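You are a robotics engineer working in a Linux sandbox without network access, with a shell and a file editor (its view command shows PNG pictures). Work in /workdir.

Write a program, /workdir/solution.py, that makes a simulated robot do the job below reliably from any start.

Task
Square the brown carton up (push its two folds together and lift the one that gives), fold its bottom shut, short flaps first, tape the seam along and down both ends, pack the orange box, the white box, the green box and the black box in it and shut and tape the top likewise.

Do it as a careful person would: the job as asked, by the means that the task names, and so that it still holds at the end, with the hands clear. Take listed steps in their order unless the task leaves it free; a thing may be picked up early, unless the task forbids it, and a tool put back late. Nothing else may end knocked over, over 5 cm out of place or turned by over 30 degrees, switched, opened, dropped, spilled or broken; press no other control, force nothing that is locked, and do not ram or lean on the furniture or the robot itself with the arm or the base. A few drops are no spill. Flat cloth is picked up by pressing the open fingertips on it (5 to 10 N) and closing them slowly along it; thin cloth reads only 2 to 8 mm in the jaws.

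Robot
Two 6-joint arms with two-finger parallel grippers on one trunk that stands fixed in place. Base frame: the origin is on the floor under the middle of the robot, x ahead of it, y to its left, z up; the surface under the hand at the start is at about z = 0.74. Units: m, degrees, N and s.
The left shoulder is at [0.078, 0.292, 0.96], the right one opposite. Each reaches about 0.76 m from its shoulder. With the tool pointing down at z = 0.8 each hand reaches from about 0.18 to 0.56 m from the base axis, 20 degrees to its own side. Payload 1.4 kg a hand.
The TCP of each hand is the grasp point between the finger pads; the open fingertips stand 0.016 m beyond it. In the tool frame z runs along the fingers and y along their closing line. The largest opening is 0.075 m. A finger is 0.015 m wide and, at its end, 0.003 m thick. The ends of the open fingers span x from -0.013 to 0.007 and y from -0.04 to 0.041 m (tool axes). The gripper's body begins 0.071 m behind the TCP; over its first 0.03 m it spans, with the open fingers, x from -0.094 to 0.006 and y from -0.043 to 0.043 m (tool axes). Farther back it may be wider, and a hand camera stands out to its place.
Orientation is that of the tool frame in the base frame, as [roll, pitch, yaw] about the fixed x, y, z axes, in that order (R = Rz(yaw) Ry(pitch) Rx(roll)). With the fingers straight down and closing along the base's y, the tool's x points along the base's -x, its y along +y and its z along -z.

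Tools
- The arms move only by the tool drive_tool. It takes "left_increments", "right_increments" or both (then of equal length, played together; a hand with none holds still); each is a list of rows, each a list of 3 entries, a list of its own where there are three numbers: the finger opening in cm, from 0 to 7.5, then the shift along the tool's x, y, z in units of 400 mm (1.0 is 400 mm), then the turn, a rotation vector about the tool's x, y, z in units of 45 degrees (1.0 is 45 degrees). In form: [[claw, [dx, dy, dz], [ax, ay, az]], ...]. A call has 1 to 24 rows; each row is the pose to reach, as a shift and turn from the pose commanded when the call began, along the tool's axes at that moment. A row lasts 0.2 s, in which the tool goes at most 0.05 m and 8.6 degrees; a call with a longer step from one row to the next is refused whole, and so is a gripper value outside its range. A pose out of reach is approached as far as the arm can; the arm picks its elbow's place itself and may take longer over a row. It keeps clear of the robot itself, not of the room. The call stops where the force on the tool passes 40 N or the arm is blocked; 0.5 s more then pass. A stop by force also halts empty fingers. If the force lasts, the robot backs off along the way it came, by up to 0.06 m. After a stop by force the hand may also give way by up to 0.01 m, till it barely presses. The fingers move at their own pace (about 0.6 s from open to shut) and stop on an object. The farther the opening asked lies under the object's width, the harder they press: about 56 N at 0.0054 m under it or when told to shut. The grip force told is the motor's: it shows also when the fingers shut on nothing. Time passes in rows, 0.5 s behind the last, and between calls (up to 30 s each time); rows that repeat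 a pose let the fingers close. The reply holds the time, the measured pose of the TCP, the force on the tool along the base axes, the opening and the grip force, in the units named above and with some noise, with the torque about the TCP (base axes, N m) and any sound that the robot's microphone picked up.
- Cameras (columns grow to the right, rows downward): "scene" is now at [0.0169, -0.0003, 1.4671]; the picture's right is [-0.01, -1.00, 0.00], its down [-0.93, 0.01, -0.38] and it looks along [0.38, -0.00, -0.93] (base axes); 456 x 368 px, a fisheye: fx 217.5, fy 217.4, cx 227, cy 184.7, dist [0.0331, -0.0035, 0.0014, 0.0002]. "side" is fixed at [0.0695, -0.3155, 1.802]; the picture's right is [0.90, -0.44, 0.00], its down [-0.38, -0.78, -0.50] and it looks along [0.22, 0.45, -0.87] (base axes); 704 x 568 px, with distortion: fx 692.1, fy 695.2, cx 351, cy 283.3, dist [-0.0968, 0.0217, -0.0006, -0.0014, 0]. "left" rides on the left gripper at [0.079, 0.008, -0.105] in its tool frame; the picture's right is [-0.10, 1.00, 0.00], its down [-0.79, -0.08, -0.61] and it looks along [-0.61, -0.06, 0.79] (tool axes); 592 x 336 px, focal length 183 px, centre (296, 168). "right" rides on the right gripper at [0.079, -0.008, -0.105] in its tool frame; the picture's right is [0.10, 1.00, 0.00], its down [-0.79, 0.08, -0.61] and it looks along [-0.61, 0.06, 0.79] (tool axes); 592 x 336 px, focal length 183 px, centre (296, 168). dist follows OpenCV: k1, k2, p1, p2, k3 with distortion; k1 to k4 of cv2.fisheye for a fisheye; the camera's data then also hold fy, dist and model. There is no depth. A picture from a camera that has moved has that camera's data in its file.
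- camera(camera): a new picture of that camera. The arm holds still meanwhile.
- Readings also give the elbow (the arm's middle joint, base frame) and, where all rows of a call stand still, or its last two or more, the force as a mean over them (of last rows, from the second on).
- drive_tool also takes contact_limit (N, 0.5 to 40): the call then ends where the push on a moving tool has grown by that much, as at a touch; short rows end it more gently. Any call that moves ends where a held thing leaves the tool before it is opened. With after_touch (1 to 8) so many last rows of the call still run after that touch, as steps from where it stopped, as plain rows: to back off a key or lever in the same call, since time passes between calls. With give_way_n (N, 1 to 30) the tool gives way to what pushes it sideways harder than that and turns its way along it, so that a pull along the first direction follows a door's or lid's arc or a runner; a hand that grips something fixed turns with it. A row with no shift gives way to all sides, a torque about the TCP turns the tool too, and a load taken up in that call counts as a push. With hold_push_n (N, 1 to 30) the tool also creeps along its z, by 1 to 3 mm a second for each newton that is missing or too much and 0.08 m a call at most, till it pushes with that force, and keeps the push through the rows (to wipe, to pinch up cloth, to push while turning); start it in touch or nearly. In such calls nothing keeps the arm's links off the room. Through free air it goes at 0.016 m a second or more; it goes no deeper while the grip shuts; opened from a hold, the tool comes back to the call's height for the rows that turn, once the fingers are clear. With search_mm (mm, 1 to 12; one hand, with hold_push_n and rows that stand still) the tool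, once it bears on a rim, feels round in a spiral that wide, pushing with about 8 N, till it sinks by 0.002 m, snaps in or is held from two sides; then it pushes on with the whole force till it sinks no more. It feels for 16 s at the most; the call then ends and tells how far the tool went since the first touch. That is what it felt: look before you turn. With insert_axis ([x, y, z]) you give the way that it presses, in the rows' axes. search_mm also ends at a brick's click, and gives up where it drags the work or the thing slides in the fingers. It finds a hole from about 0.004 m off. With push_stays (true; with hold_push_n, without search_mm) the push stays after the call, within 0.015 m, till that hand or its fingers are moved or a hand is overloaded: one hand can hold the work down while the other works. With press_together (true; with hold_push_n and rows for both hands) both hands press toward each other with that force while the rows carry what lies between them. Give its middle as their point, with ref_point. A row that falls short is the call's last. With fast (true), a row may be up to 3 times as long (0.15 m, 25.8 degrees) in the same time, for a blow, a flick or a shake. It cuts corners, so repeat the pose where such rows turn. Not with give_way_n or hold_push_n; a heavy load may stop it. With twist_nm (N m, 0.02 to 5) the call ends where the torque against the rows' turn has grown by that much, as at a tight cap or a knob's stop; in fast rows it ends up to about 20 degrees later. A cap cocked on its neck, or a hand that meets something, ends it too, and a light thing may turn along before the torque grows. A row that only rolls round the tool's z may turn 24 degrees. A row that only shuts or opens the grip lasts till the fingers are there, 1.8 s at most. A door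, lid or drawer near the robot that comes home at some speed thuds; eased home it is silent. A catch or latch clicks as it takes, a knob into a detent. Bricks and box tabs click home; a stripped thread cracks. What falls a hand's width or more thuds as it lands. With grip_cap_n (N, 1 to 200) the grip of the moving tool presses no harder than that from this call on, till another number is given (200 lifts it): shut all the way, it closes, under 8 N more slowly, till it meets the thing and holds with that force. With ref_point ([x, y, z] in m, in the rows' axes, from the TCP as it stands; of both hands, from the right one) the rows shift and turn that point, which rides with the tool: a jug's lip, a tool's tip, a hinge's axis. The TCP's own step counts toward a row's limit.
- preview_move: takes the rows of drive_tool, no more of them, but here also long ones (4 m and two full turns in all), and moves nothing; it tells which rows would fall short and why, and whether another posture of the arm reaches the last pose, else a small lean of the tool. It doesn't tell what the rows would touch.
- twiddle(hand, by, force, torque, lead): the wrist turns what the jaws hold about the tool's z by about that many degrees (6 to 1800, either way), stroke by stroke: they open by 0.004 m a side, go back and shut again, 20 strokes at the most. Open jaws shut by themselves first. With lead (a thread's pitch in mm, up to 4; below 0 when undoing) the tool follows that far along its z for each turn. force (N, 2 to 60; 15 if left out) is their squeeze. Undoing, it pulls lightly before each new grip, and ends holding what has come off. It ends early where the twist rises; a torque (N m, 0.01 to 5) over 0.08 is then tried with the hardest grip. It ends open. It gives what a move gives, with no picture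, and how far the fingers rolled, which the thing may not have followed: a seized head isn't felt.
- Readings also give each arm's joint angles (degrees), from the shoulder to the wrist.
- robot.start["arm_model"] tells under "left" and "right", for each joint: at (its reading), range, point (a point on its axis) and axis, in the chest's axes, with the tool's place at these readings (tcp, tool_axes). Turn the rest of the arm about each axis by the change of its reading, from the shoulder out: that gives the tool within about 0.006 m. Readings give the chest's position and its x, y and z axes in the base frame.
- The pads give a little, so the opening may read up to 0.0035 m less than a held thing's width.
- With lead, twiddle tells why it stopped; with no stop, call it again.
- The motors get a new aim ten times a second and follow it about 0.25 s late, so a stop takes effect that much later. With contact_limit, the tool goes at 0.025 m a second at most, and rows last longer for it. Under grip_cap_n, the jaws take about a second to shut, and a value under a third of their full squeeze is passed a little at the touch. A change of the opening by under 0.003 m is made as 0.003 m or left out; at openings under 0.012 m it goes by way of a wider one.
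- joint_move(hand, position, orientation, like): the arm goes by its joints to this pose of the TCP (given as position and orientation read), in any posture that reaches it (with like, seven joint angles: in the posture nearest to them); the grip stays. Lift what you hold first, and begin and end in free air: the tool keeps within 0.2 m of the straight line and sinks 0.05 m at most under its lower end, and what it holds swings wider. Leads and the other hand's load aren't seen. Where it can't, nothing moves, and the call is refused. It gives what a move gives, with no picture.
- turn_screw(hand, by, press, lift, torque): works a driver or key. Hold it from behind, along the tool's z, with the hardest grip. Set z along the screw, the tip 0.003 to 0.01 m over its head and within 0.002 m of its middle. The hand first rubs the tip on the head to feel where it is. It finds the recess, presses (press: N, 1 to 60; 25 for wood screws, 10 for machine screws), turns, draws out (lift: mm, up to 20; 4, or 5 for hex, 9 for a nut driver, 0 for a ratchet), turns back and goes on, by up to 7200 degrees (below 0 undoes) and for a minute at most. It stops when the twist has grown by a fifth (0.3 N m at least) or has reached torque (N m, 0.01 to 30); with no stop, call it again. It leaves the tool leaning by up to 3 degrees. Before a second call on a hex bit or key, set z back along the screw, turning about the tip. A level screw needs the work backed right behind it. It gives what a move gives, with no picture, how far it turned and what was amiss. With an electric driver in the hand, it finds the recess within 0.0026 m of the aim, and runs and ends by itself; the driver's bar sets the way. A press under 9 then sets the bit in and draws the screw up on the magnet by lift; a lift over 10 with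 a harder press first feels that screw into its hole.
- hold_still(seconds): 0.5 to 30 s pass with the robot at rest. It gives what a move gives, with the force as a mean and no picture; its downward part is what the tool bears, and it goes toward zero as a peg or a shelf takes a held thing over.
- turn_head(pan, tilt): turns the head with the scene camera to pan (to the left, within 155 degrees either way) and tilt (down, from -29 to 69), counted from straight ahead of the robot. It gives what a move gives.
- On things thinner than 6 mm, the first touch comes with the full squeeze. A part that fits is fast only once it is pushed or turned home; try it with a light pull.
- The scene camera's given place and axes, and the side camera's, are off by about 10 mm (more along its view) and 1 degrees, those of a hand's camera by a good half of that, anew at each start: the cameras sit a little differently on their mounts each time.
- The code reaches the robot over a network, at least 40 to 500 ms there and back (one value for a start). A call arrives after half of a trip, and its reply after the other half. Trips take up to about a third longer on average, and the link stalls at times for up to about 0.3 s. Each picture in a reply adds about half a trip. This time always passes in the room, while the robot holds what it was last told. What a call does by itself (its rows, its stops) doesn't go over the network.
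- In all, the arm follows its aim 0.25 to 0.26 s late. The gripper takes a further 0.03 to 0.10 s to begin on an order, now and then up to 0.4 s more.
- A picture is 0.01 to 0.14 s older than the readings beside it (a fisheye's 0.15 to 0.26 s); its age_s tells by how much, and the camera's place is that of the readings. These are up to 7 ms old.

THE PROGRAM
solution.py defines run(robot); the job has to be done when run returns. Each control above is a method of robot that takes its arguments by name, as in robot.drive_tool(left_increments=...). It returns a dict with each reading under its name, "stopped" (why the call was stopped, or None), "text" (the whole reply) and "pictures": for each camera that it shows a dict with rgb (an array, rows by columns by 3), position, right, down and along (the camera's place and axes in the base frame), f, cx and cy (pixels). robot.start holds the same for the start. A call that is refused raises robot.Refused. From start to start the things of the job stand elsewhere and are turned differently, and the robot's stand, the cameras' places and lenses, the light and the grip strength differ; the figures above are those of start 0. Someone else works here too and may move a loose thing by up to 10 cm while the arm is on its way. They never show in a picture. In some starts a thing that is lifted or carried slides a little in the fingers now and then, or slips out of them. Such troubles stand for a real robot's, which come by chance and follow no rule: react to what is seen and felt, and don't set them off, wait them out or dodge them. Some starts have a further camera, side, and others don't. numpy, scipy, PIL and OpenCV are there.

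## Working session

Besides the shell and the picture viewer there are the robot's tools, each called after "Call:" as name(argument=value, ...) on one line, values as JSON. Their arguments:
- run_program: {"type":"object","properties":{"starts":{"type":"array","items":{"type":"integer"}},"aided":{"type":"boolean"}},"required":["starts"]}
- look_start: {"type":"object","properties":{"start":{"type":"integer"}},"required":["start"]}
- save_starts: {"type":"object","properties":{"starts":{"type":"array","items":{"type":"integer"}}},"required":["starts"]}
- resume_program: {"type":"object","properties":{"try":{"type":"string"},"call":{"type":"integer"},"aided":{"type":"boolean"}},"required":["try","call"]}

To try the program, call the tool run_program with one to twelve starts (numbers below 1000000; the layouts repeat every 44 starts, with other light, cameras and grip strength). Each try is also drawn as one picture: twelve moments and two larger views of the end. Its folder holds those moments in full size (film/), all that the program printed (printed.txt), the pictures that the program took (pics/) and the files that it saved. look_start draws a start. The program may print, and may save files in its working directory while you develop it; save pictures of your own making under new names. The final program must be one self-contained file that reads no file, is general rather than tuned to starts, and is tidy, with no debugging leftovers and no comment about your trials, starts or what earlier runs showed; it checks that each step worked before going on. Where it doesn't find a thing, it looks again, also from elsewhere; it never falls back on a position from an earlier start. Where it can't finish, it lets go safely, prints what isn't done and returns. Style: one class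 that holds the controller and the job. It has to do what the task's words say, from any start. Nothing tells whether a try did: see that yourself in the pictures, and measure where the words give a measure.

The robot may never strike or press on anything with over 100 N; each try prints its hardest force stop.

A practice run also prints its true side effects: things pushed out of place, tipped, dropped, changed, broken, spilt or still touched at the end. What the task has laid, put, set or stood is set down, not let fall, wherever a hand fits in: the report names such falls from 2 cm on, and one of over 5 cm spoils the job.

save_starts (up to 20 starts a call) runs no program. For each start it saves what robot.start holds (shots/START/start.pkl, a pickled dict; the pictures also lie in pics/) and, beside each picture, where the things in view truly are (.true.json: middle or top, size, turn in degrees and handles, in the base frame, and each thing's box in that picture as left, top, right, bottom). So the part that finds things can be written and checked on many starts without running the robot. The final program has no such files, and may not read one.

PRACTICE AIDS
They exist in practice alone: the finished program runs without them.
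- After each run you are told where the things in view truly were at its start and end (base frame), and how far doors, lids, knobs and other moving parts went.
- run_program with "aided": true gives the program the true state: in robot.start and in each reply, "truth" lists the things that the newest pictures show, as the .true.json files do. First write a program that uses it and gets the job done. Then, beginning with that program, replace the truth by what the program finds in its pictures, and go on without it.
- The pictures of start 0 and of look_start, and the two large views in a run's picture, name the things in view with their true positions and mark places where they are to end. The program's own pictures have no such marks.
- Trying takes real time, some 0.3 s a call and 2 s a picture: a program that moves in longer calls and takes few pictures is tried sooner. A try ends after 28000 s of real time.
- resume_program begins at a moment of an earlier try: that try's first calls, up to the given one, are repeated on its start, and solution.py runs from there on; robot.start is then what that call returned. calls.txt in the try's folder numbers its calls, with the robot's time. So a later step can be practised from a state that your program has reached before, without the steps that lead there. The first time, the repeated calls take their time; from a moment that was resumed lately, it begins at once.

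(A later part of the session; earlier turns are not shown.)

```bash
cd /workdir; python3 - <<'E'
import json,glob,pickle
import numpy as np
for s in range(37,44):
    th={}
    for f in glob.glob(f'/workdir/shots/{s}/pics/*.true.json'):
        for t in json.load(open(f))['things']: th[t['name']]=t
    d=pickle.load(open(f'shots/{s}/start.pkl','rb'))
    bw=th['brown carton back wall']
    ax=-np.array(bw['axis'][:2]); yaw=np.degrees(np.arctan2(ax[1],ax[0]))
    n=np.array([-ax[1],ax[0]])
    c=np.array(bw['pivot'][:2])+n*0.16
    g=th.get('red tape gun',{})
    print(s,'S' if 'side' in d['pictures'] else '-', 'carton',c.round(3),round(yaw),'gun',g.get('centre',[0,0])[:2],g.get('yaw'),'boxes',[tuple(th[k+' box']['centre'][:2]) if k+' box' in th else None for k in('orange','white','green','black')],'case',th.get('blue case',{}).get('centre',[])[:2])
names={}
for f in glob.glob(f'/workdir/shots/*/pics/*.true.json'):
    for t in json.load(open(f))['things']: names[t['name']]=t
for n,t in names.items():
    if 'flap' not in n and 'wall' not in n: print(t)
E
python3 -c "
from PIL import Image
import json,glob
W=Image.new('RGB',(1500,1000))
k=0
for s in range(44):
    th={t['name']:t for t in json.load(open(f'shots/{s}/pics/000_side.true.json'))['things']}
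    if 'red tape gun' in th and k<6 and s in (1,3,8,12,13,14,15,16,18,19):
        b=th['red tape gun']['box']; cx=(b[0]+b[2])//2; cy=(b[1]+b[3])//2
        W.paste(Image.open(f'shots/{s}/pics/000_side.png').crop((cx-100,cy-100,cx+100,cy+100)).resize((500,500),Image.LANCZOS),((k%3)*500,(k//3)*500)); k+=1
W.save('v/a.png')
"
```

```text
Traceback (most recent call last):
  File "<stdin>", line 8, in <module>
KeyError: 'brown carton back wall'
```

View /workdir/v/a.png

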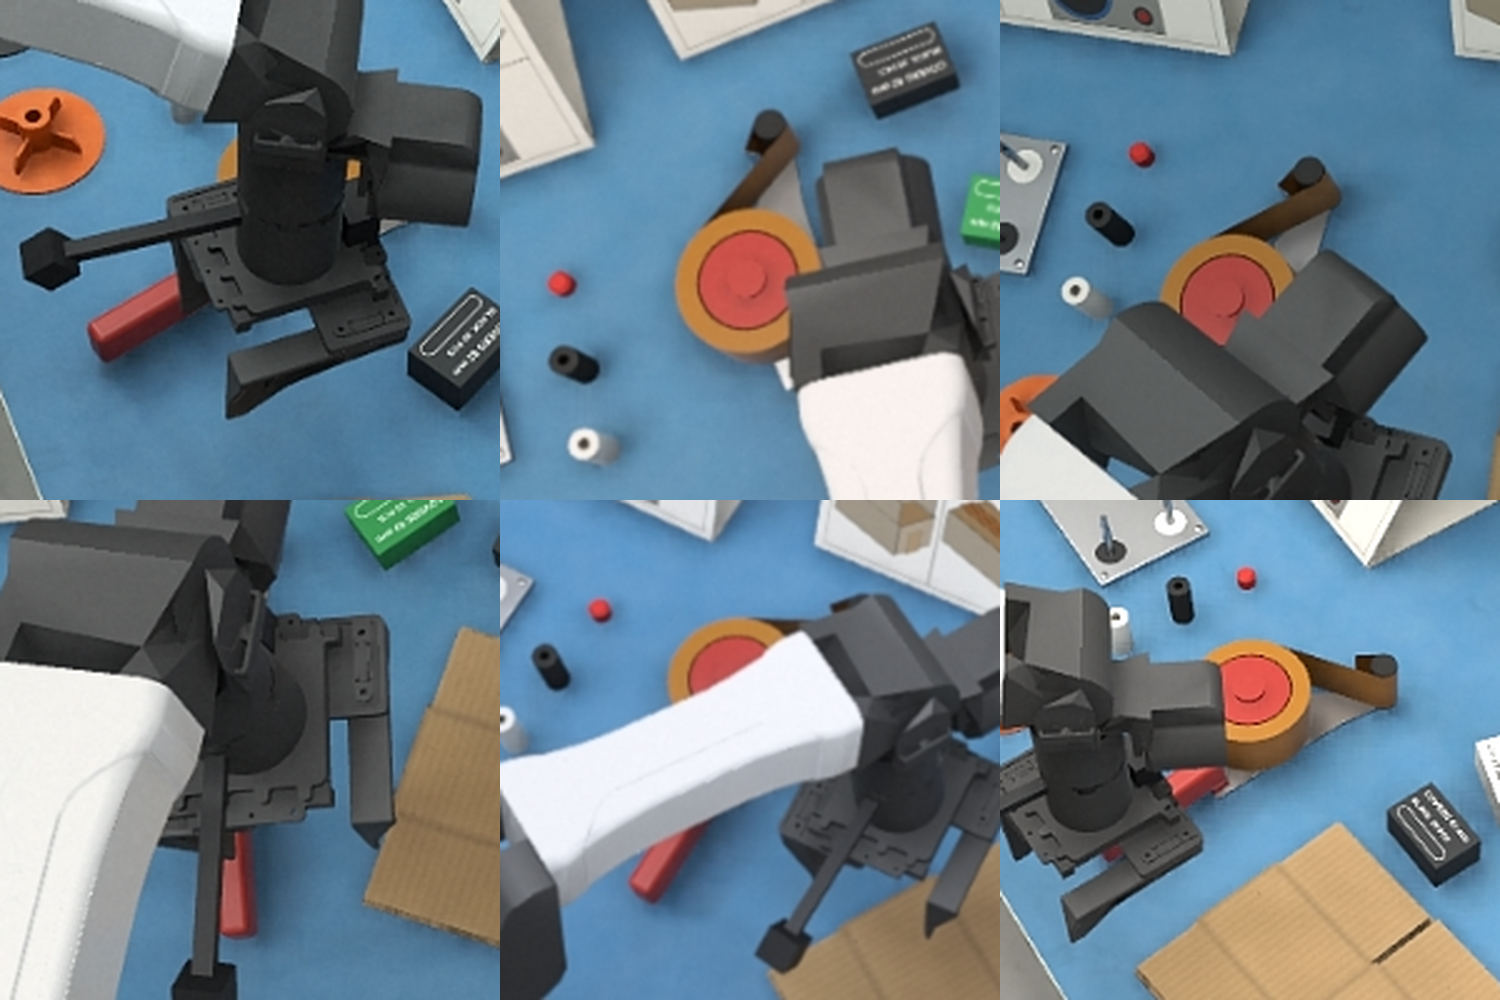

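```bash
mkdir -p /workdir/dev; cd /workdir; cat > dev/lib0.py <<'E'
import numpy as np, time, json
from scipy.spatial.transform import Rotation as Rot
np.set_printoptions(precision=4,suppress=True,linewidth=200)
def Rrpy(o): return Rot.from_euler('xyz',o,degrees=True).as_matrix()
def rpy(R): return Rot.from_matrix(R).as_euler('xyz',degrees=True)
def rot(axis,deg):
    a={'x':[1,0,0],'y':[0,1,0],'z':[0,0,1]}[axis] if isinstance(axis,str) else axis
    a=np.array(a,float); return Rot.from_rotvec(a/np.linalg.norm(a)*np.radians(deg)).as_matrix()
DOWN=np.diag([-1.,1,-1])
class B:
    def __init__(s,robot):
        s.r=robot; s.last=robot.start
        s.cmd={h:(np.array(s.last[h+'_position'],float),Rrpy(s.last[h+'_orientation'])) for h in('left','right')}
        s.claw={h:s.last[h+'_grip_width']*100 for h in('left','right')}
    def pose(s,h): return np.array(s.last[h+'_position'],float),Rrpy(s.last[h+'_orientation'])
    def move(s,h,p,R,claw=None,step=0.04,astep=8,**kw):
        p0,R0=s.cmd[h]; p=np.array(p,float)
        if claw is not None: s.claw[h]=min(7.5,claw)
        rv=Rot.from_matrix(R0.T@R).as_rotvec()
        n=int(max(1,np.ceil(np.linalg.norm(p-p0)/step),np.ceil(np.degrees(np.linalg.norm(rv))/astep)))
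        P=[(p0+(p-p0)*k/n,R0@Rot.from_rotvec(rv*k/n).as_matrix()) for k in range(1,n+1)]
        for i in range(0,n,24):
            p0,R0=s.cmd[h]
            rows=[[min(7.5,s.claw[h]),list(R0.T@(a-p0)/0.4),list(Rot.from_matrix(R0.T@b).as_rotvec()/(np.pi/4))] for a,b in P[i:i+24]]
            t=time.time()
            s.last=s.r.drive_tool(**{h+'_increments':rows},**kw)
            s.cmd[h]=P[i:i+24][-1]
            print(h,'cmd',s.cmd[h][0],rpy(s.cmd[h][1]).round(1),'got',s.last[h+'_position'],s.last[h+'_orientation'],'F',s.last[h+'_contact_force'],'stop',s.last['stopped'],list(s.last.get('pictures',{})),round(time.time()-t,2))
        return s.last
E
cat dev/lib0.py > solution.py; cat >> solution.py <<'E'
def run(robot):
    b=B(robot)
    print([k for k in robot.start], [m for m in dir(robot) if not m.startswith('_')])
    r=b.move('left',[0.40,0.33,0.90],DOWN)
    print(r['text']); print([k for k in r])
    print(json.dumps(r.get('truth'))[:3000])
    r=robot.camera(camera='left'); print(r['text']); print([k for k in r])
    b.move('left',[0.52,0.33,0.86],DOWN@rot('y',20))
    r=robot.camera(camera='left')
    b.move('left',[0.56,0.33,0.84],DOWN@rot('y',35))
    r=robot.camera(camera='left')
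    b.move('left',[0.50,0.36,0.84],DOWN)
    r=robot.camera(camera='left')
    b.move('left',[0.52,0.33,0.84],rot('z',-70)@DOWN)
    r=robot.camera(camera='left')
    b.move('left',[0.52,0.36,0.84],rot('z',70)@DOWN)
    r=robot.camera(camera='left')
    b.move('left',[0.25,0.55,1.0],DOWN)
    r=robot.camera(camera='side')
    r=robot.turn_head(pan=30,tilt=50); print(r['text'])
    r=robot.camera(camera='scene')
    r=robot.preview_move(left_increments=[[7.5,[-2,0,0],[0,0,0]]]); print(r)
    r=robot.hold_still(seconds=0.5); print(r['text'])
E
```

```text
(no output)
```

Call:
run_program(starts=[33], aided=true)

```text
start 33: the program ran to its end; ended at 21 s after 18 calls; force stops 0; side effects: none; picture: runs/004_start33/film.png
truly, at the start (base frame, m): orange box middle [0.592, -0.124, 0.757], turned -39.0 degrees; brown carton inside top [0.315, 0.135, 0.808], turned -90.0 degrees; white box middle [0.575, 0.003, 0.757], turned -28.0 degrees; green box middle [0.591, 0.084, 0.757], turned 175.0 degrees; black box middle [0.564, 0.167, 0.757], turned 131.0 degrees; brown carton left wall middle [0.355, 0.165, 0.748], turned to 2.0 degrees (shut 90.0, open 0.0); brown carton left bottom flap middle [0.28, 0.165, 0.748], turned to 0.0 degrees (shut 90.0, open 0.0); brown carton left top flap middle [0.43, 0.165, 0.748], turned to 0.0 degrees (shut 90.0, open 0.0); brown carton front bottom flap middle [0.276, 0.135, 0.742], turned to 0.0 degrees (shut 90.0, open 0.0); brown carton front top flap middle [0.434, 0.135, 0.742], turned to 0.0 degrees (shut 90.0, open 0.0); red tape gun middle [0.409, 0.329, 0.769], turned 10.0 degrees; brown carton back bottom flap middle [0.276, 0.005, 0.75], turned to 0.0 degrees (shut 90.0, open 0.0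); brown carton back wall middle [0.355, 0.005, 0.75], turned to 178.0 degrees (shut 90.0, open 0.0); brown carton back top flap middle [0.434, 0.005, 0.75], turned to 0.0 degrees (shut 90.0, open 0.0); white guide roller middle [0.405, 0.485, 0.762], turned -90.0 degrees; black guide roller middle [0.47, 0.485, 0.762], turned -90.0 degrees
truly, at the end (base frame, m): orange box middle [0.592, -0.124, 0.757], turned -39.0 degrees; brown carton inside top [0.315, 0.135, 0.808], turned -90.0 degrees; white box middle [0.575, 0.003, 0.757], turned -28.0 degrees; green box middle [0.591, 0.084, 0.757], turned 175.0 degrees; black box middle [0.564, 0.167, 0.757], turned 131.0 degrees; roll hub middle [0.29, 0.505, 0.756], turned -90.0 degrees; clamp disc middle [0.3, 0.645, 0.747], turned -90.0 degrees; brown carton back bottom flap middle [0.276, 0.005, 0.75], turned to 0.0 degrees (shut 90.0, open 0.0); brown carton back wall middle [0.355, 0.005, 0.75], turned to 178.0 degrees (shut 90.0, open 0.0); white guide roller middle [0.405, 0.485, 0.762], turned -90.0 degrees; brown carton back top flap middle [0.434, 0.005, 0.75], turned to 0.0 degrees (shut 90.0, open 0.0); guard film roll middle [0.29, 0.785, 0.755], turned -90.0 degrees; brown carton front bottom flap middle [0.276, 0.135, 0.742], turned to 0.0 degrees (shut 90.0, open 0.0); brown carton left bottom flap middle [0.28, 0.165, 0.748], turned to 0.0 degrees (shut 90.0, open 0.0); brown carton left wall middle [0.355, 0.165, 0.748], turned to 2.0 degrees (shut 90.0, open 0.0); black guide roller middle [0.47, 0.485, 0.762], turned -90.0 degrees
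truly, parts that move: brown carton left wall turns from 90 (shut) to 0 (open) degrees: 2 at the start, 2 to 2 on the way, 2 at the end; brown carton left bottom flap turns from 90 (shut) to 0 (open) degrees: 0 at the start, 0 to 0 on the way, 0 at the end; brown carton left top flap turns from 90 (shut) to 0 (open) degrees: 0 at the start, 0 to 0 on the way, 0 at the end; brown carton front bottom flap turns from 90 (shut) to 0 (open) degrees: 0 at the start, 0 to 0 on the way, 0 at the end; brown carton front top flap turns from 90 (shut) to 0 (open) degrees: 0 at the start, 0 to 0 on the way, 0 at the end; brown carton back bottom flap turns from 90 (shut) to 0 (open) degrees: 0 at the start, 0 to 0 on the way, 0 at the end; brown carton back wall turns from 90 (shut) to 0 (open) degrees: 178 at the start, 178 to 178 on the way, 178 at the end; brown carton back top flap turns from 90 (shut) to 0 (open) degrees: 0 at the start, 0 to 0 on the way, 0 at the end
.276, 0.005, 0.75], 'handles': [[0.251, -0.025, 0.75]], 'moves': 'turns', 'axis': [0.0, -1.0, 0.0], 'pivot': [0.309, 0.005, 0.75], 'now': 0.0, 'shut_open': [90.0, 0.0]}, {'name': 'brown carton back wall', 'centre': [0.355, 0.005, 0.75], 'moves': 'turns', 'axis': [-1.0, 0.0, 0.0], 'pivot': [0.355, -0.09, 0.748], 'now': 178.0, 'shut_open': [90.0, 0.0]}, {'name': 'white guide roller', 'centre': [0.405, 0.485, 0.762], 'size': [0.022, 0.022, 0.044], 'yaw': -90.0, 'tilt': 0, 'foot_top_z': [0.74, 0.784]}, {'name': 'brown carton back top flap', 'centre': [0.434, 0.005, 0.75], 'handles': [[0.459, 0.005, 0.75]], 'moves': 'turns', 'axis': [0.0, 1.0, 0.0], 'pivot': [0.401, 0.005, 0.75], 'now': 0.0, 'shut_open': [90.0, 0.0]}, {'name': 'guard film roll', 'centre': [0.29, 0.785, 0.755], 'size': [0.104, 0.104, 0.03], 'yaw': -90.0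, 'tilt': 0, 'foot_top_z': [0.74, 0.77]}, {'name': 'brown carton front bottom flap', 'centre': [0.276, 0.135, 0.742], 'handles': [[0.251, 0.166, 0.742]], 'moves': 'turns', 'axis': [0.0, 1.0, 0.0], 'pivot': [0.309, 0.135, 0.742], 'now': 0.0, 'shut_open': [90.0, 0.0]}, {'name': 'brown carton left bottom flap', 'centre': [0.28, 0.165, 0.748], 'handles': [[0.255, 0.145, 0.749]], 'moves': 'turns', 'axis': [0.0, -1.0, 0.03], 'pivot': [0.313, 0.165, 0.748], 'now': 0.0, 'shut_open': [90.0, 0.0]}, {'name': 'brown carton left wall', 'centre': [0.355, 0.165, 0.748], 'moves': 'turns', 'axis': [-1.0, 0.0, 0.0], 'pivot': [0.355, 0.1, 0.748], 'now': 2.0, 'shut_open': [90.0, 0.0]}, {'name': 'black guide roller', 'centre': [0.47, 0.485, 0.762], 'size': [0.022, 0.022, 0.044], 'yaw': -90.0, 'tilt': 0, 'foot_top_z': [0.74, 0.784]}], 'pictures': {}}
clock: 20.9
left_position: [0.116, 0.5518, 0.8974]
left_orientation: [179.8, 23.7, -179.5]
left_contact_force: [0.5, -1.9, -0.3]
left_mean force: [0.11, -1.46, -0.45]
left_wrist_torque: [0.01, 0.01, 0.02]
left_grip_width: 0.0749
left_gripper_force: 0.1
left_joint angles: [-83.4, -2.2, 0.0, 125.1, 53.7, 66.5, -82.1]
left_elbow: [0.0609, 0.31, 1.224]
right_position: [0.2637, -0.0689, 1.014]
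right_orientation: [179.3, 0.0, -179.3]
right_contact_force: [-0.2, -0.4, 0.6]
right_mean force: [0.05, 0.09, 0.0]
right_wrist_torque: [-0.03, -0.04, 0.04]
right_grip_width: 0.0749
right_gripper_force: 0.1
right_joint angles: [42.8, 14.9, 0.0, 80.0, 84.7, 89.5, 42.1]
right_elbow: [0.124, -0.2399, 1.2151]
chest position: [-0.0001, -0.0001, 0.9598]
chest axes: [[1.0, 0.0, 0.0], [0.0, 1.0, 0.0], [0.0, 0.0, 1.0]]
head pan, tilt: [30.0, 50.1]
```

```bash
cd /workdir; ls runs/004_start33 runs/004_start33/*/; cut -c1-330 runs/004_start33/printed.txt | head -70; cut -c1-200 runs/004_start33/calls.txt
```

```text
runs/004_start33:
calls.txt
film
film.png
pics
printed.txt
solution.py

runs/004_start33/film/:
00_0s.png
01_0s.png
02_7s.png
03_7s.png
04_7s.png
05_14s.png
06_14s.png
07_19s.png
08_19s.png
09_19s.png
10_21s.png
11_21s.png

runs/004_start33/pics/:
000_left.json
000_left.png
000_right.json
000_right.png
000_scene.json
000_scene.png
000_side.json
000_side.png
002_left.json
002_left.png
004_left.json
004_left.png
006_left.json
006_left.png
009_left.json
009_left.png
011_left.json
011_left.png
014_left.json
014_left.png
016_side.json
016_side.png
018_scene.json
018_scene.png
['stopped', 'text', 'clock', 'left_position', 'left_orientation', 'left_contact_force', 'left_wrist_torque', 'left_grip_width', 'left_gripper_force', 'left_joint angles', 'left_elbow', 'right_position', 'right_orientation', 'right_contact_force', 'right_wrist_torque', 'right_grip_width', 'right_gripper_force', 'right_joint angle
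left cmd [0.4  0.33 0.9 ] [180.   0. 180.] got [0.3974, 0.3302, 0.9016] [179.7, -0.2, -178.9] F [-2.3, -0.9, -0.2] stop None [] 1.39
clock: 1.5
left_position: [0.3974, 0.3302, 0.9016]
left_orientation: [179.7, -0.2, -178.9]
left_contact_force: [-2.3, -0.9, -0.2]
left_wrist_torque: [-0.01, 0.03, 0.05]
left_grip_width: 0.0749
left_gripper_force: 0.0
left_joint angles: [-4.5, 26.3, 0.0, 90.0, 63.8, 90.3, -3.4]
left_elbow: [0.1969, 0.3109, 1.1968]
right_position: [0.2636, -0.0689, 1.014]
right_orientation: [179.3, 0.0, -179.3]
right_contact_force: [0.5, 0.0, -0.2]
right_wrist_torque: [-0.04, 0.04, 0.02]
right_grip_width: 0.0749
right_gripper_force: 0.2
right_joint angles: [42.8, 14.9, 0.0, 80.0, 84.7, 89.5, 42.1]
right_elbow: [0.124, -0.2399, 1.2151]
left joints allow a turn about the tool's z of: [110.0, -130.0]
chest position: [-0.0001, -0.0001, 0.9598]
chest axes: [[1.0, 0.0, 0.0], [0.0, 1.0, 0.0], [0.0, 0.0, 1.0]]
head pan, tilt: [33.3, 68.8]
['stopped', 'text', 'clock', 'left_position', 'left_orientation', 'left_contact_force', 'left_wrist_torque', 'left_grip_width', 'left_gripper_force', 'left_joint angles', 'left_elbow', 'right_position', 'right_orientation', 'right_contact_force', 'right_wrist_torque', 'right_grip_width', 'right_gripper_force', 'right_joint angle
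[{"name": "orange box", "centre": [0.592, -0.124, 0.757], "size": [0.072, 0.048, 0.034], "yaw": -39.0, "tilt": 0, "foot_top_z": [0.74, 0.774]}, {"name": "brown carton inside", "top": [0.315, 0.135, 0.808], "size": [0.178, 0.118], "yaw": -90.0}, {"name": "white box", "centre": [0.575, 0.003, 0.757], "size": [0.072, 0.048, 0.034],
taken
['stopped', 'text', 'taken', 'truth', 'pictures']
left cmd [0.52 0.33 0.86] [180. -20. 180.] got [0.4749, 0.3302, 0.8761] [-180.0, -8.3, 179.5] F [-4.9, 0.1, -0.7] stop None [] 1.07
left cmd [0.56 0.33 0.84] [180. -35. 180.] got [0.4733, 0.3304, 0.8747] [-179.9, -8.8, 179.5] F [2.0, 0.2, 1.2] stop None [] 0.96
left cmd [0.5  0.36 0.84] [-180.    0. -180.] got [0.3994, 0.3597, 0.8502] [-180.0, 21.0, -179.1] F [2.4, -1.0, -0.5] stop None [] 1.87
left cmd [0.52 0.33 0.84] [180.   0. 110.] got [0.4256, 0.3283, 0.8583] [158.2, 8.8, 109.9] F [1.7, 0.6, -0.3] stop None [] 1.85
left cmd [0.52 0.36 0.84] [ 180.    0. -110.] got [0.4256, 0.3615, 0.8579] [-158.2, 8.6, -110.0] F [2.9, 0.5, -0.5] stop None [] 3.95
left cmd [0.25 0.55 1.  ] [-180.    0. -180.] got [0.116, 0.5528, 0.8971] [179.9, 23.5, -177.2] F [-0.4, -1.4, 0.2] stop None [] 2.57
clock: 19.1
left_position: [0.116, 0.5516, 0.8973]
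left_orientation: [179.8, 23.7, -179.5]
left_contact_force: [0.2, -2.2, -0.1]
left_wrist_torque: [-0.02, 0.05, 0.01]
left_grip_width: 0.0749
left_gripper_force: 0.2
left_joint angles: [-83.4, -2.2, 0.0, 125.1, 53.7, 66.5, -82.1]
left_elbow: [0.0609, 0.31, 1.224]
right_position: [0.2637, -0.0689, 1.014]
right_orientation: [179.3, 0.0, -179.3]
right_contact_force: [0.6, -0.2, -0.5]
right_wrist_torque: [0.04, 0.0, 0.02]
right_grip_width: 0.0749
right_gripper_force: 0.0
right_joint angles: [42.8, 14.9, 0.0, 80.0, 84.7, 89.5, 42.1]
right_elbow: [0.124, -0.2399, 1.2151]
chest position: [-0.0001, -0.0001, 0.9598]
chest axes: [[1.0, 0.0, 0.0], [0.0, 1.0, 0.0], [0.0, 0.0, 1.0]]
head pan, tilt: [30.0, 50.1]
{'stopped': None, 'text': 'left hand would fall short: row 1 (row 1: joint 4 at its end (1 is at the shoulder); short by 0.432 m and 0.0 degrees; no clear posture reaches the last pose from here)', 'left hand would fall short': 'row 1 (row 1: joint 4 at its end (1 is at the shoulder); short by 0.432 m and 0.0 degrees; no clear p
clock: 20.9
left_position: [0.116, 0.5518, 0.8974]
left_orientation: [179.8, 23.7, -179.5]
left_contact_force: [0.5, -1.9, -0.3]
left_mean force: [0.11, -1.46, -0.45]
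left_wrist_torque: [0.01, 0.01, 0.02]
left_grip_width: 0.0749
left_gripper_force: 0.1
left_joint angles: [-83.4, -2.2, 0.0, 125.1, 53.7, 66.5, -82.1]
left_elbow: [0.0609, 0.31, 1.224]
right_position: [0.2637, -0.0689, 1.014]
right_orientation: [179.3, 0.0, -179.3]
right_contact_force: [-0.2, -0.4, 0.6]
right_mean force: [0.05, 0.09, 0.0]
right_wrist_torque: [-0.03, -0.04, 0.04]
right_grip_width: 0.0749
1 1.5 s drive_tool
2 1.7 s camera
3 3.2 s drive_tool
4 3.4 s camera
5 4.5 s drive_tool
6 4.7 s camera
7 6.5 s drive_tool
8 6.8 s camera
9 9.4 s drive_tool
10 9.7 s camera
11 14.1 s drive_tool
12 14.4 s camera
13 17.2 s drive_tool
14 17.5 s camera
15 19.1 s turn_head
16 19.3 s camera
17 19.7 s preview_move
18 20.9 s hold_still
```

```bash
cd /workdir; cat > dev/mont.py <<'E'
import sys
from PIL import Image, ImageDraw
import os
def mont(files,out,cols=3,scale=1.0,crop=None):
    ims=[Image.open(f).convert('RGB') for f in files]
    if crop: ims=[i.crop(crop) for i in ims]
    ims=[i.resize((int(i.width*scale),int(i.height*scale)),Image.LANCZOS) for i in ims]
    w=max(i.width for i in ims);h=max(i.height for i in ims)
    rows=(len(ims)+cols-1)//cols
    W=Image.new('RGB',(w*min(cols,len(ims)),h*rows))
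    for k,(i,f) in enumerate(zip(ims,files)):
        ImageDraw.Draw(i).text((4,4),os.path.basename(f),fill='yellow')
        W.paste(i,((k%cols)*w,(k//cols)*h))
    W.save(out)
if __name__=='__main__':
    import argparse
    a=argparse.ArgumentParser(); a.add_argument('f',nargs='+'); a.add_argument('-c',type=int,default=3); a.add_argument('-s',type=float,default=1); a.add_argument('-o',default='/workdir/v/a.png'); a.add_argument('-k',default=None)
    a=a.parse_args(); mont(a.f,a.o,a.c,a.s,tuple(map(int,a.k.split(','))) if a.k else None)
E
cd runs/004_start33/pics; python3 /workdir/dev/mont.py 002_left.png 004_left.png 009_left.png 011_left.png 014_left.png -c 2 -s 1.5;  python3 /workdir/dev/mont.py 016_side.png -s 2 -o /workdir/v/b.png
```

```text
(no output)
```

View /workdir/v/a.png

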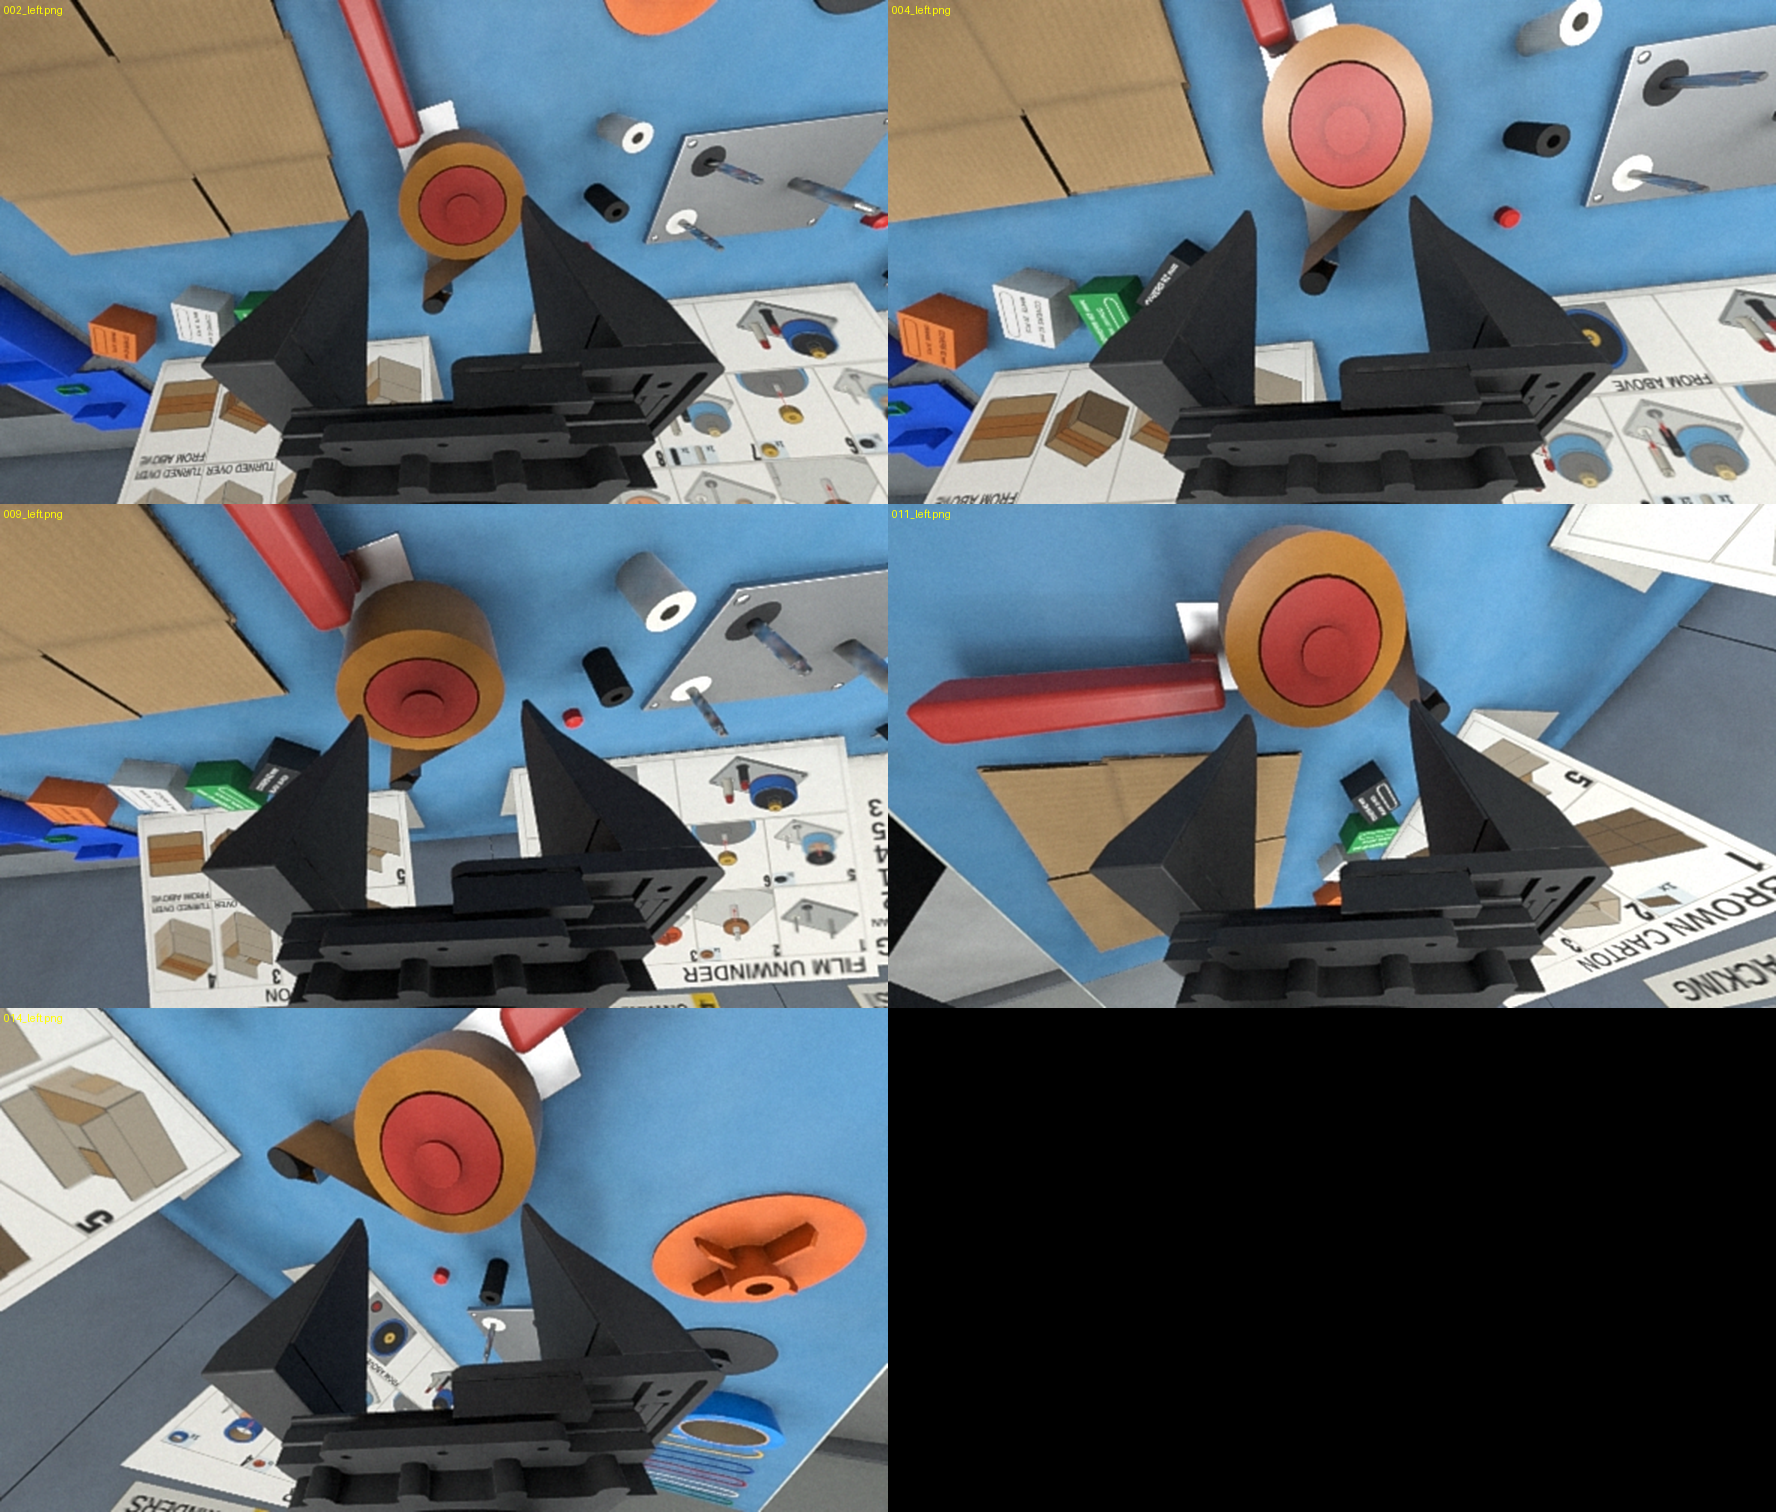

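View /workdir/v/b.png

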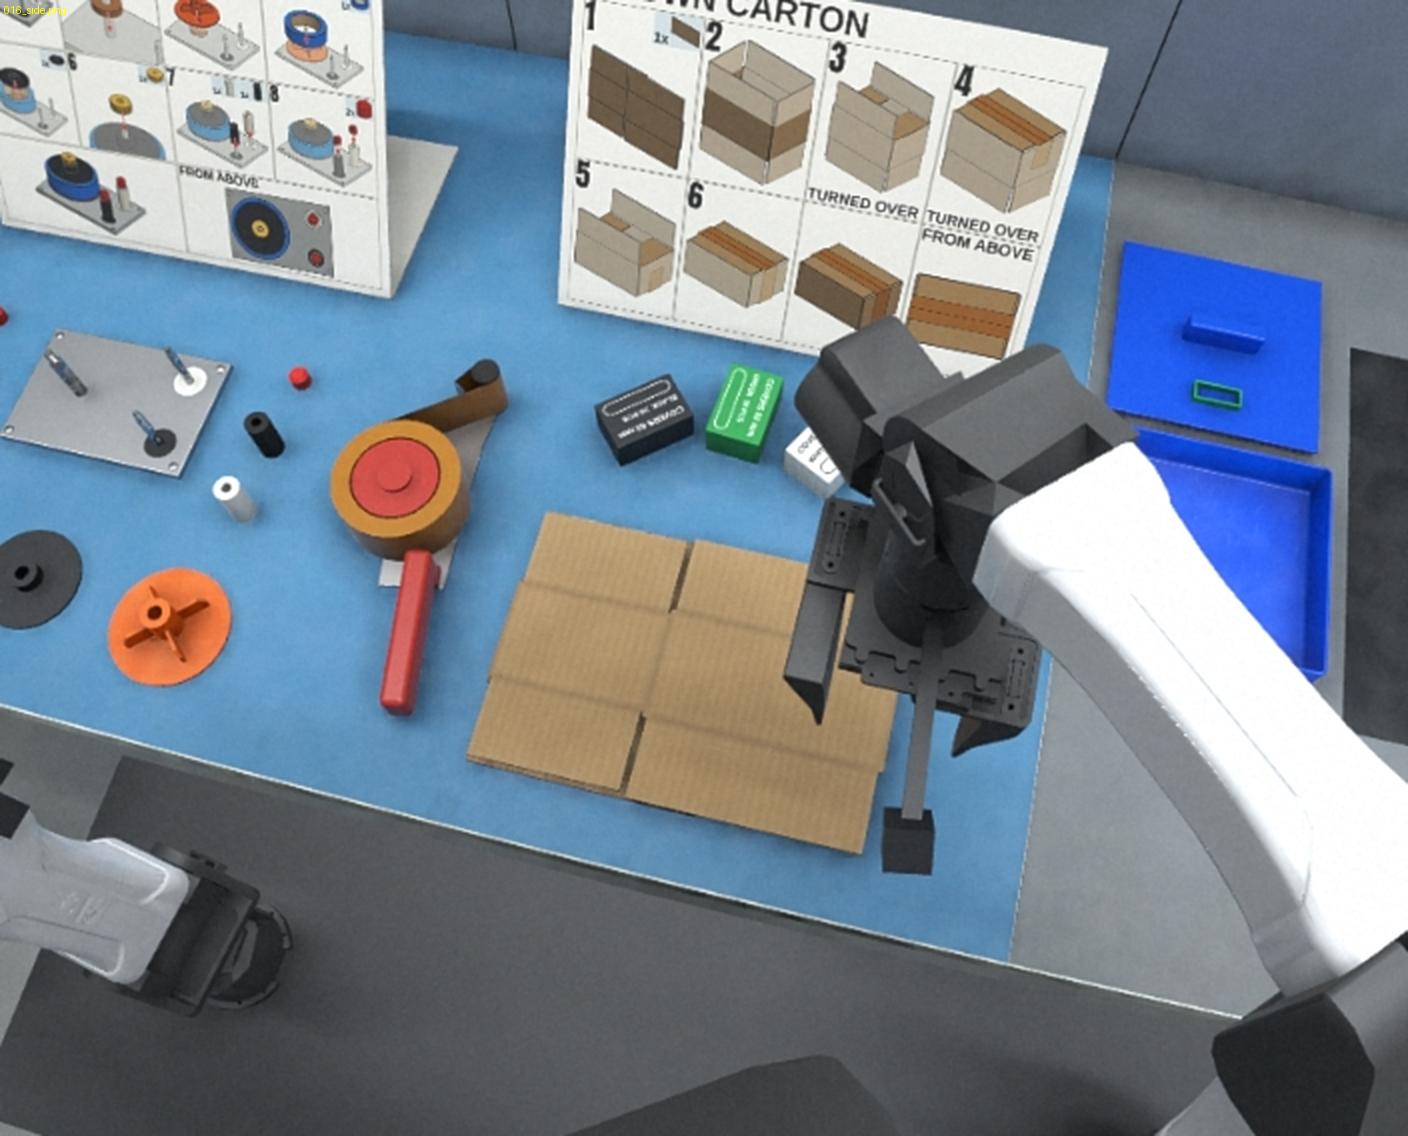

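```bash
cd /workdir; cat > dev/kin.py <<'E'
import numpy as np
from scipy.spatial.transform import Rotation as Rot
np.set_printoptions(precision=4,suppress=True,linewidth=200)
def Rrpy(o): return Rot.from_euler('xyz',o,degrees=True).as_matrix()
def rpy(R): return Rot.from_matrix(R).as_euler('xyz',degrees=True)
def rot(axis,deg):
    a={'x':[1,0,0],'y':[0,1,0],'z':[0,0,1]}[axis] if isinstance(axis,str) else axis
    a=np.array(a,float); a=a/np.linalg.norm(a); t=np.radians(deg)
    K=np.array([[0,-a[2],a[1]],[a[2],0,-a[0]],[-a[1],a[0],0]])
    return np.eye(3)+np.sin(t)*K+(1-np.cos(t))*K@K
DOWN=np.diag([-1.,1,-1])
SIDE={'left':1,'right':-1}
LIM=np.array([[-148,173],[-88,118],[2,175],[-88,88],[2,178],[-118,118]],float)
L1,L2,L3,L3P,L4,TX,TZ=0.02,0.264,0.245,0.06,0.0741,0.044,0.1663
def fk(h,q,pts=False):
    s=SIDE[h]; R=rot('z',-s*q[0]); p=np.array([0.06,0.3*s,0.96])+R@[L1,0,0]; P=[p]
    R=R@rot('y',q[1]); p=p+R@[0,0,L2]; P.append(p)
    R=R@rot('y',q[2]); p=p+R@[-L3P,0,L3]; P.append(p)
    R=R@rot('y',q[3]); p=p+R@[0,0,L4]; P.append(p)
    R=R@rot('x',-s*(q[4]-90))@rot('z',-s*q[5]); p=p+R@[TX,0,TZ]; P.append(p)
    return (p,R,P) if pts else (p,R)
def ik(h,p,R):
    """joint angles, and the least distance (deg) to a joint's end (negative: out of reach)"""
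    s=SIDE[h]; w=np.asarray(p)-R@[TX,0,TZ]-[0.06,0.3*s,0.96]
    hd=np.arctan2(w[1],w[0]); M=rot('z',-np.degrees(hd))@R
    a=np.arctan2(M[0,2],M[2,2])%(2*np.pi)
    if a>1.6*np.pi: a-=2*np.pi
    b=-np.arcsin(np.clip(M[1,2],-1,1)); c=np.arctan2(M[1,0],M[1,1])
    x=np.hypot(w[0],w[1])-L1-L4*np.sin(a); z=w[2]-L4*np.cos(a)
    l3=np.hypot(L3,L3P); d=np.hypot(x,z)
    ce=(d*d-L2*L2-l3*l3)/(2*L2*l3); e=np.arccos(np.clip(ce,-1,1))
    q2=np.arctan2(x,z)-np.arctan2(l3*np.sin(e),L2+l3*np.cos(e)); q3=e+np.arctan2(L3P,L3)
    q=np.degrees([-s*hd,q2,q3,a-q2-q3,np.pi/2-s*b,-s*c])
    m=min((q-LIM[:,0]).min(),(LIM[:,1]-q).min(),(L2+l3-d)*1000)
    return q,m
E
cd dev; python3 - <<'E'
from kin import *
import pickle
for s in range(0,44,6):
    d=pickle.load(open(f'../shots/{s}/start.pkl','rb'))
    for h in SIDE:
        q=np.array(d['arm_model'][h]['at'])[[0,1,3,4,5,6]]
        p,R=fk(h,q); R0=Rrpy(d[h+'_orientation'])
        print(h,p-d[h+'_position'],np.degrees(Rot.from_matrix(R0.T@R).as_rotvec()).round(1),(ik(h,d[h+'_position'],R0)[0]-q).round(1),d[h+'_position'],d['chest position'])
print(fk('left',[-83.4,-2.2,125.1,53.7,66.5,-82.1])[0],rpy(fk('left',[-83.4,-2.2,125.1,53.7,66.5,-82.1])[1]))
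# reach maps
for name,R in [('down',DOWN),('fwd30',rot('y',-30)@DOWN),('fwd60',rot('y',-60)@DOWN),('fwd90',rot('y',-90)@DOWN)]:
  for z in (0.76,0.85,0.95,1.05,1.15):
    xs=[x for x in np.arange(0.1,0.9,0.01) if ik('left',[x,0.3,z],R)[1]>2]
    xs2=[x for x in np.arange(0.1,0.9,0.01) if ik('left',[x,0.0,z],R)[1]>2]
    print(name,z,'y=.3',(round(min(xs),2),round(max(xs),2)) if xs else None,'y=0',(round(min(xs2),2),round(max(xs2),2)) if xs2 else None)
E
```

```text
left [-0.     -0.     -0.0002] [-0.   0.  -0.1] [ 0. -0. -0.  0.  0. -0.] [0.2779, 0.1867, 1.0233] [-0.0, -0.0002, 0.96]
right [-0.0001  0.     -0.    ] [-0.  0.  0.] [ 0. -0. -0. -0.  0.  0.] [0.2931, -0.4055, 0.95] [-0.0, -0.0002, 0.96]
left [ 0.0001 -0.0003 -0.0001] [ 0. -0. -0.] [-0. -0.  0.  0.  0. -0.] [0.3854, 0.258, 0.9522] [-0.0001, -0.0001, 0.9601]
right [-0.0002 -0.     -0.0002] [-0. -0. -0.] [ 0.   0.1 -0.1  0.1  0.   0. ] [0.3708, -0.4561, 0.9502] [-0.0001, -0.0001, 0.9601]
left [ 0.0001 -0.     -0.    ] [-0.  0.  0.] [-0. -0.  0. -0. -0. -0.] [0.3156, 0.2383, 1.0193] [0.0002, -0.0, 0.9599]
right [0.     0.0001 0.    ] [ 0. -0. -0.] [-0.  0. -0.  0. -0. -0.] [0.3184, -0.1017, 0.9521] [0.0002, -0.0, 0.9599]
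left [ 0.0003 -0.0002  0.    ] [ 0.1 -0.1  0.1] [-0.  -0.   0.   0.   0.   0.1] [0.277, 0.19, 1.0179] [-0.0001, 0.0001, 0.9599]
right [-0.0002 -0.0002 -0.0001] [ 0. -0.  0.] [-0.   0.1 -0.1  0.  -0.1 -0. ] [0.3266, -0.0762, 0.9523] [-0.0001, 0.0001, 0.9599]
left [ 0.0003 -0.0001 -0.0003] [0. 0. 0.] [ 0.  -0.1  0.1  0.   0.   0.1] [0.3449, 0.1961, 0.952] [-0.0, -0.0, 0.96]
right [-0.0002 -0.0002  0.0001] [-0.  0. -0.] [ 0.  0. -0. -0.  0.  0.] [0.2647, -0.0732, 0.9891] [-0.0, -0.0, 0.96]
left [ 0.0001  0.     -0.0001] [ 0. -0.  0.] [ 0. -0. -0.  0.  0.  0.] [0.3259, 0.2197, 0.9523] [0.0, -0.0001, 0.9601]
right [-0. -0. -0.] [ 0. -0.  0.] [-0.  0. -0.  0. -0. -0.] [0.3276, -0.0724, 0.9523] [0.0, -0.0001, 0.9601]
left [ 0.     -0.0001  0.    ] [-0.  0.  0.] [-0.1 -0.   0.  -0.  -0.  -0. ] [0.2877, 0.2726, 0.9523] [-0.0001, -0.0, 0.9601]
right [-0.0001 -0.0002 -0.0003] [ 0.  0. -0.] [ 0. -0. -0.  0. -0.  0.] [0.296, -0.4008, 0.9737] [-0.0001, -0.0, 0.9601]
left [ 0.0001 -0.0001 -0.0001] [ 0.  -0.   0.1] [-0. -0.  0.  0.  0.  0.] [0.3387, 0.2031, 0.9522] [-0.0001, -0.0001, 0.9601]
right [-0.0001 -0.0001  0.    ] [ 0. -0.  0.] [ 0.  0. -0.  0. -0. -0.] [0.2808, -0.4291, 1.0054] [-0.0001, -0.0001, 0.9601]
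[0.1157 0.5519 0.8972] [ 179.7475   23.7296 -179.4604]
down 0.76 y=.3 (np.float64(0.13), np.float64(0.54)) y=0 (np.float64(0.1), np.float64(0.45))
down 0.85 y=.3 (np.float64(0.1), np.float64(0.53)) y=0 (np.float64(0.1), np.float64(0.43))
down 0.95 y=.3 (np.float64(0.1), np.float64(0.47)) y=0 (np.float64(0.1), np.float64(0.35))
down 1.05 y=.3 None y=0 None
down 1.15 y=.3 None y=0 None
fwd30 0.76 y=.3 (np.float64(0.26), np.float64(0.67)) y=0 (np.float64(0.1), np.float64(0.58))
fwd30 0.85 y=.3 (np.float64(0.13), np.float64(0.66)) y=0 (np.float64(0.1), np.float64(0.56))
fwd30 0.95 y=.3 (np.float64(0.11), np.float64(0.62)) y=0 (np.float64(0.1), np.float64(0.52))
fwd30 1.05 y=.3 (np.float64(0.15), np.float64(0.56)) y=0 (np.float64(0.16), np.float64(0.43))
fwd30 1.15 y=.3 (np.float64(0.31), np.float64(0.4)) y=0 None
fwd60 0.76 y=.3 (np.float64(0.38), np.float64(0.77)) y=0 (np.float64(0.11), np.float64(0.69))
fwd60 0.85 y=.3 (np.float64(0.35), np.float64(0.77)) y=0 (np.float64(0.11), np.float64(0.69))
fwd60 0.95 y=.3 (np.float64(0.22), np.float64(0.75)) y=0 (np.float64(0.11), np.float64(0.66))
fwd60 1.05 y=.3 (np.float64(0.19), np.float64(0.71)) y=0 (np.float64(0.17), np.float64(0.61))
fwd60 1.15 y=.3 (np.float64(0.19), np.float64(0.64)) y=0 (np.float64(0.25), np.float64(0.51))
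fwd90 0.76 y=.3 (np.float64(0.65), np.float64(0.81)) y=0 (np.float64(0.53), np.float64(0.72))
fwd90 0.85 y=.3 (np.float64(0.6), np.float64(0.83)) y=0 (np.float64(0.45), np.float64(0.75))
fwd90 0.95 y=.3 (np.float64(0.41), np.float64(0.83)) y=0 (np.float64(0.25), np.float64(0.75))
fwd90 1.05 y=.3 (np.float64(0.29), np.float64(0.81)) y=0 (np.float64(0.25), np.float64(0.73))
fwd90 1.15 y=.3 (np.float64(0.23), np.float64(0.77)) y=0 (np.float64(0.25), np.float64(0.68))
```

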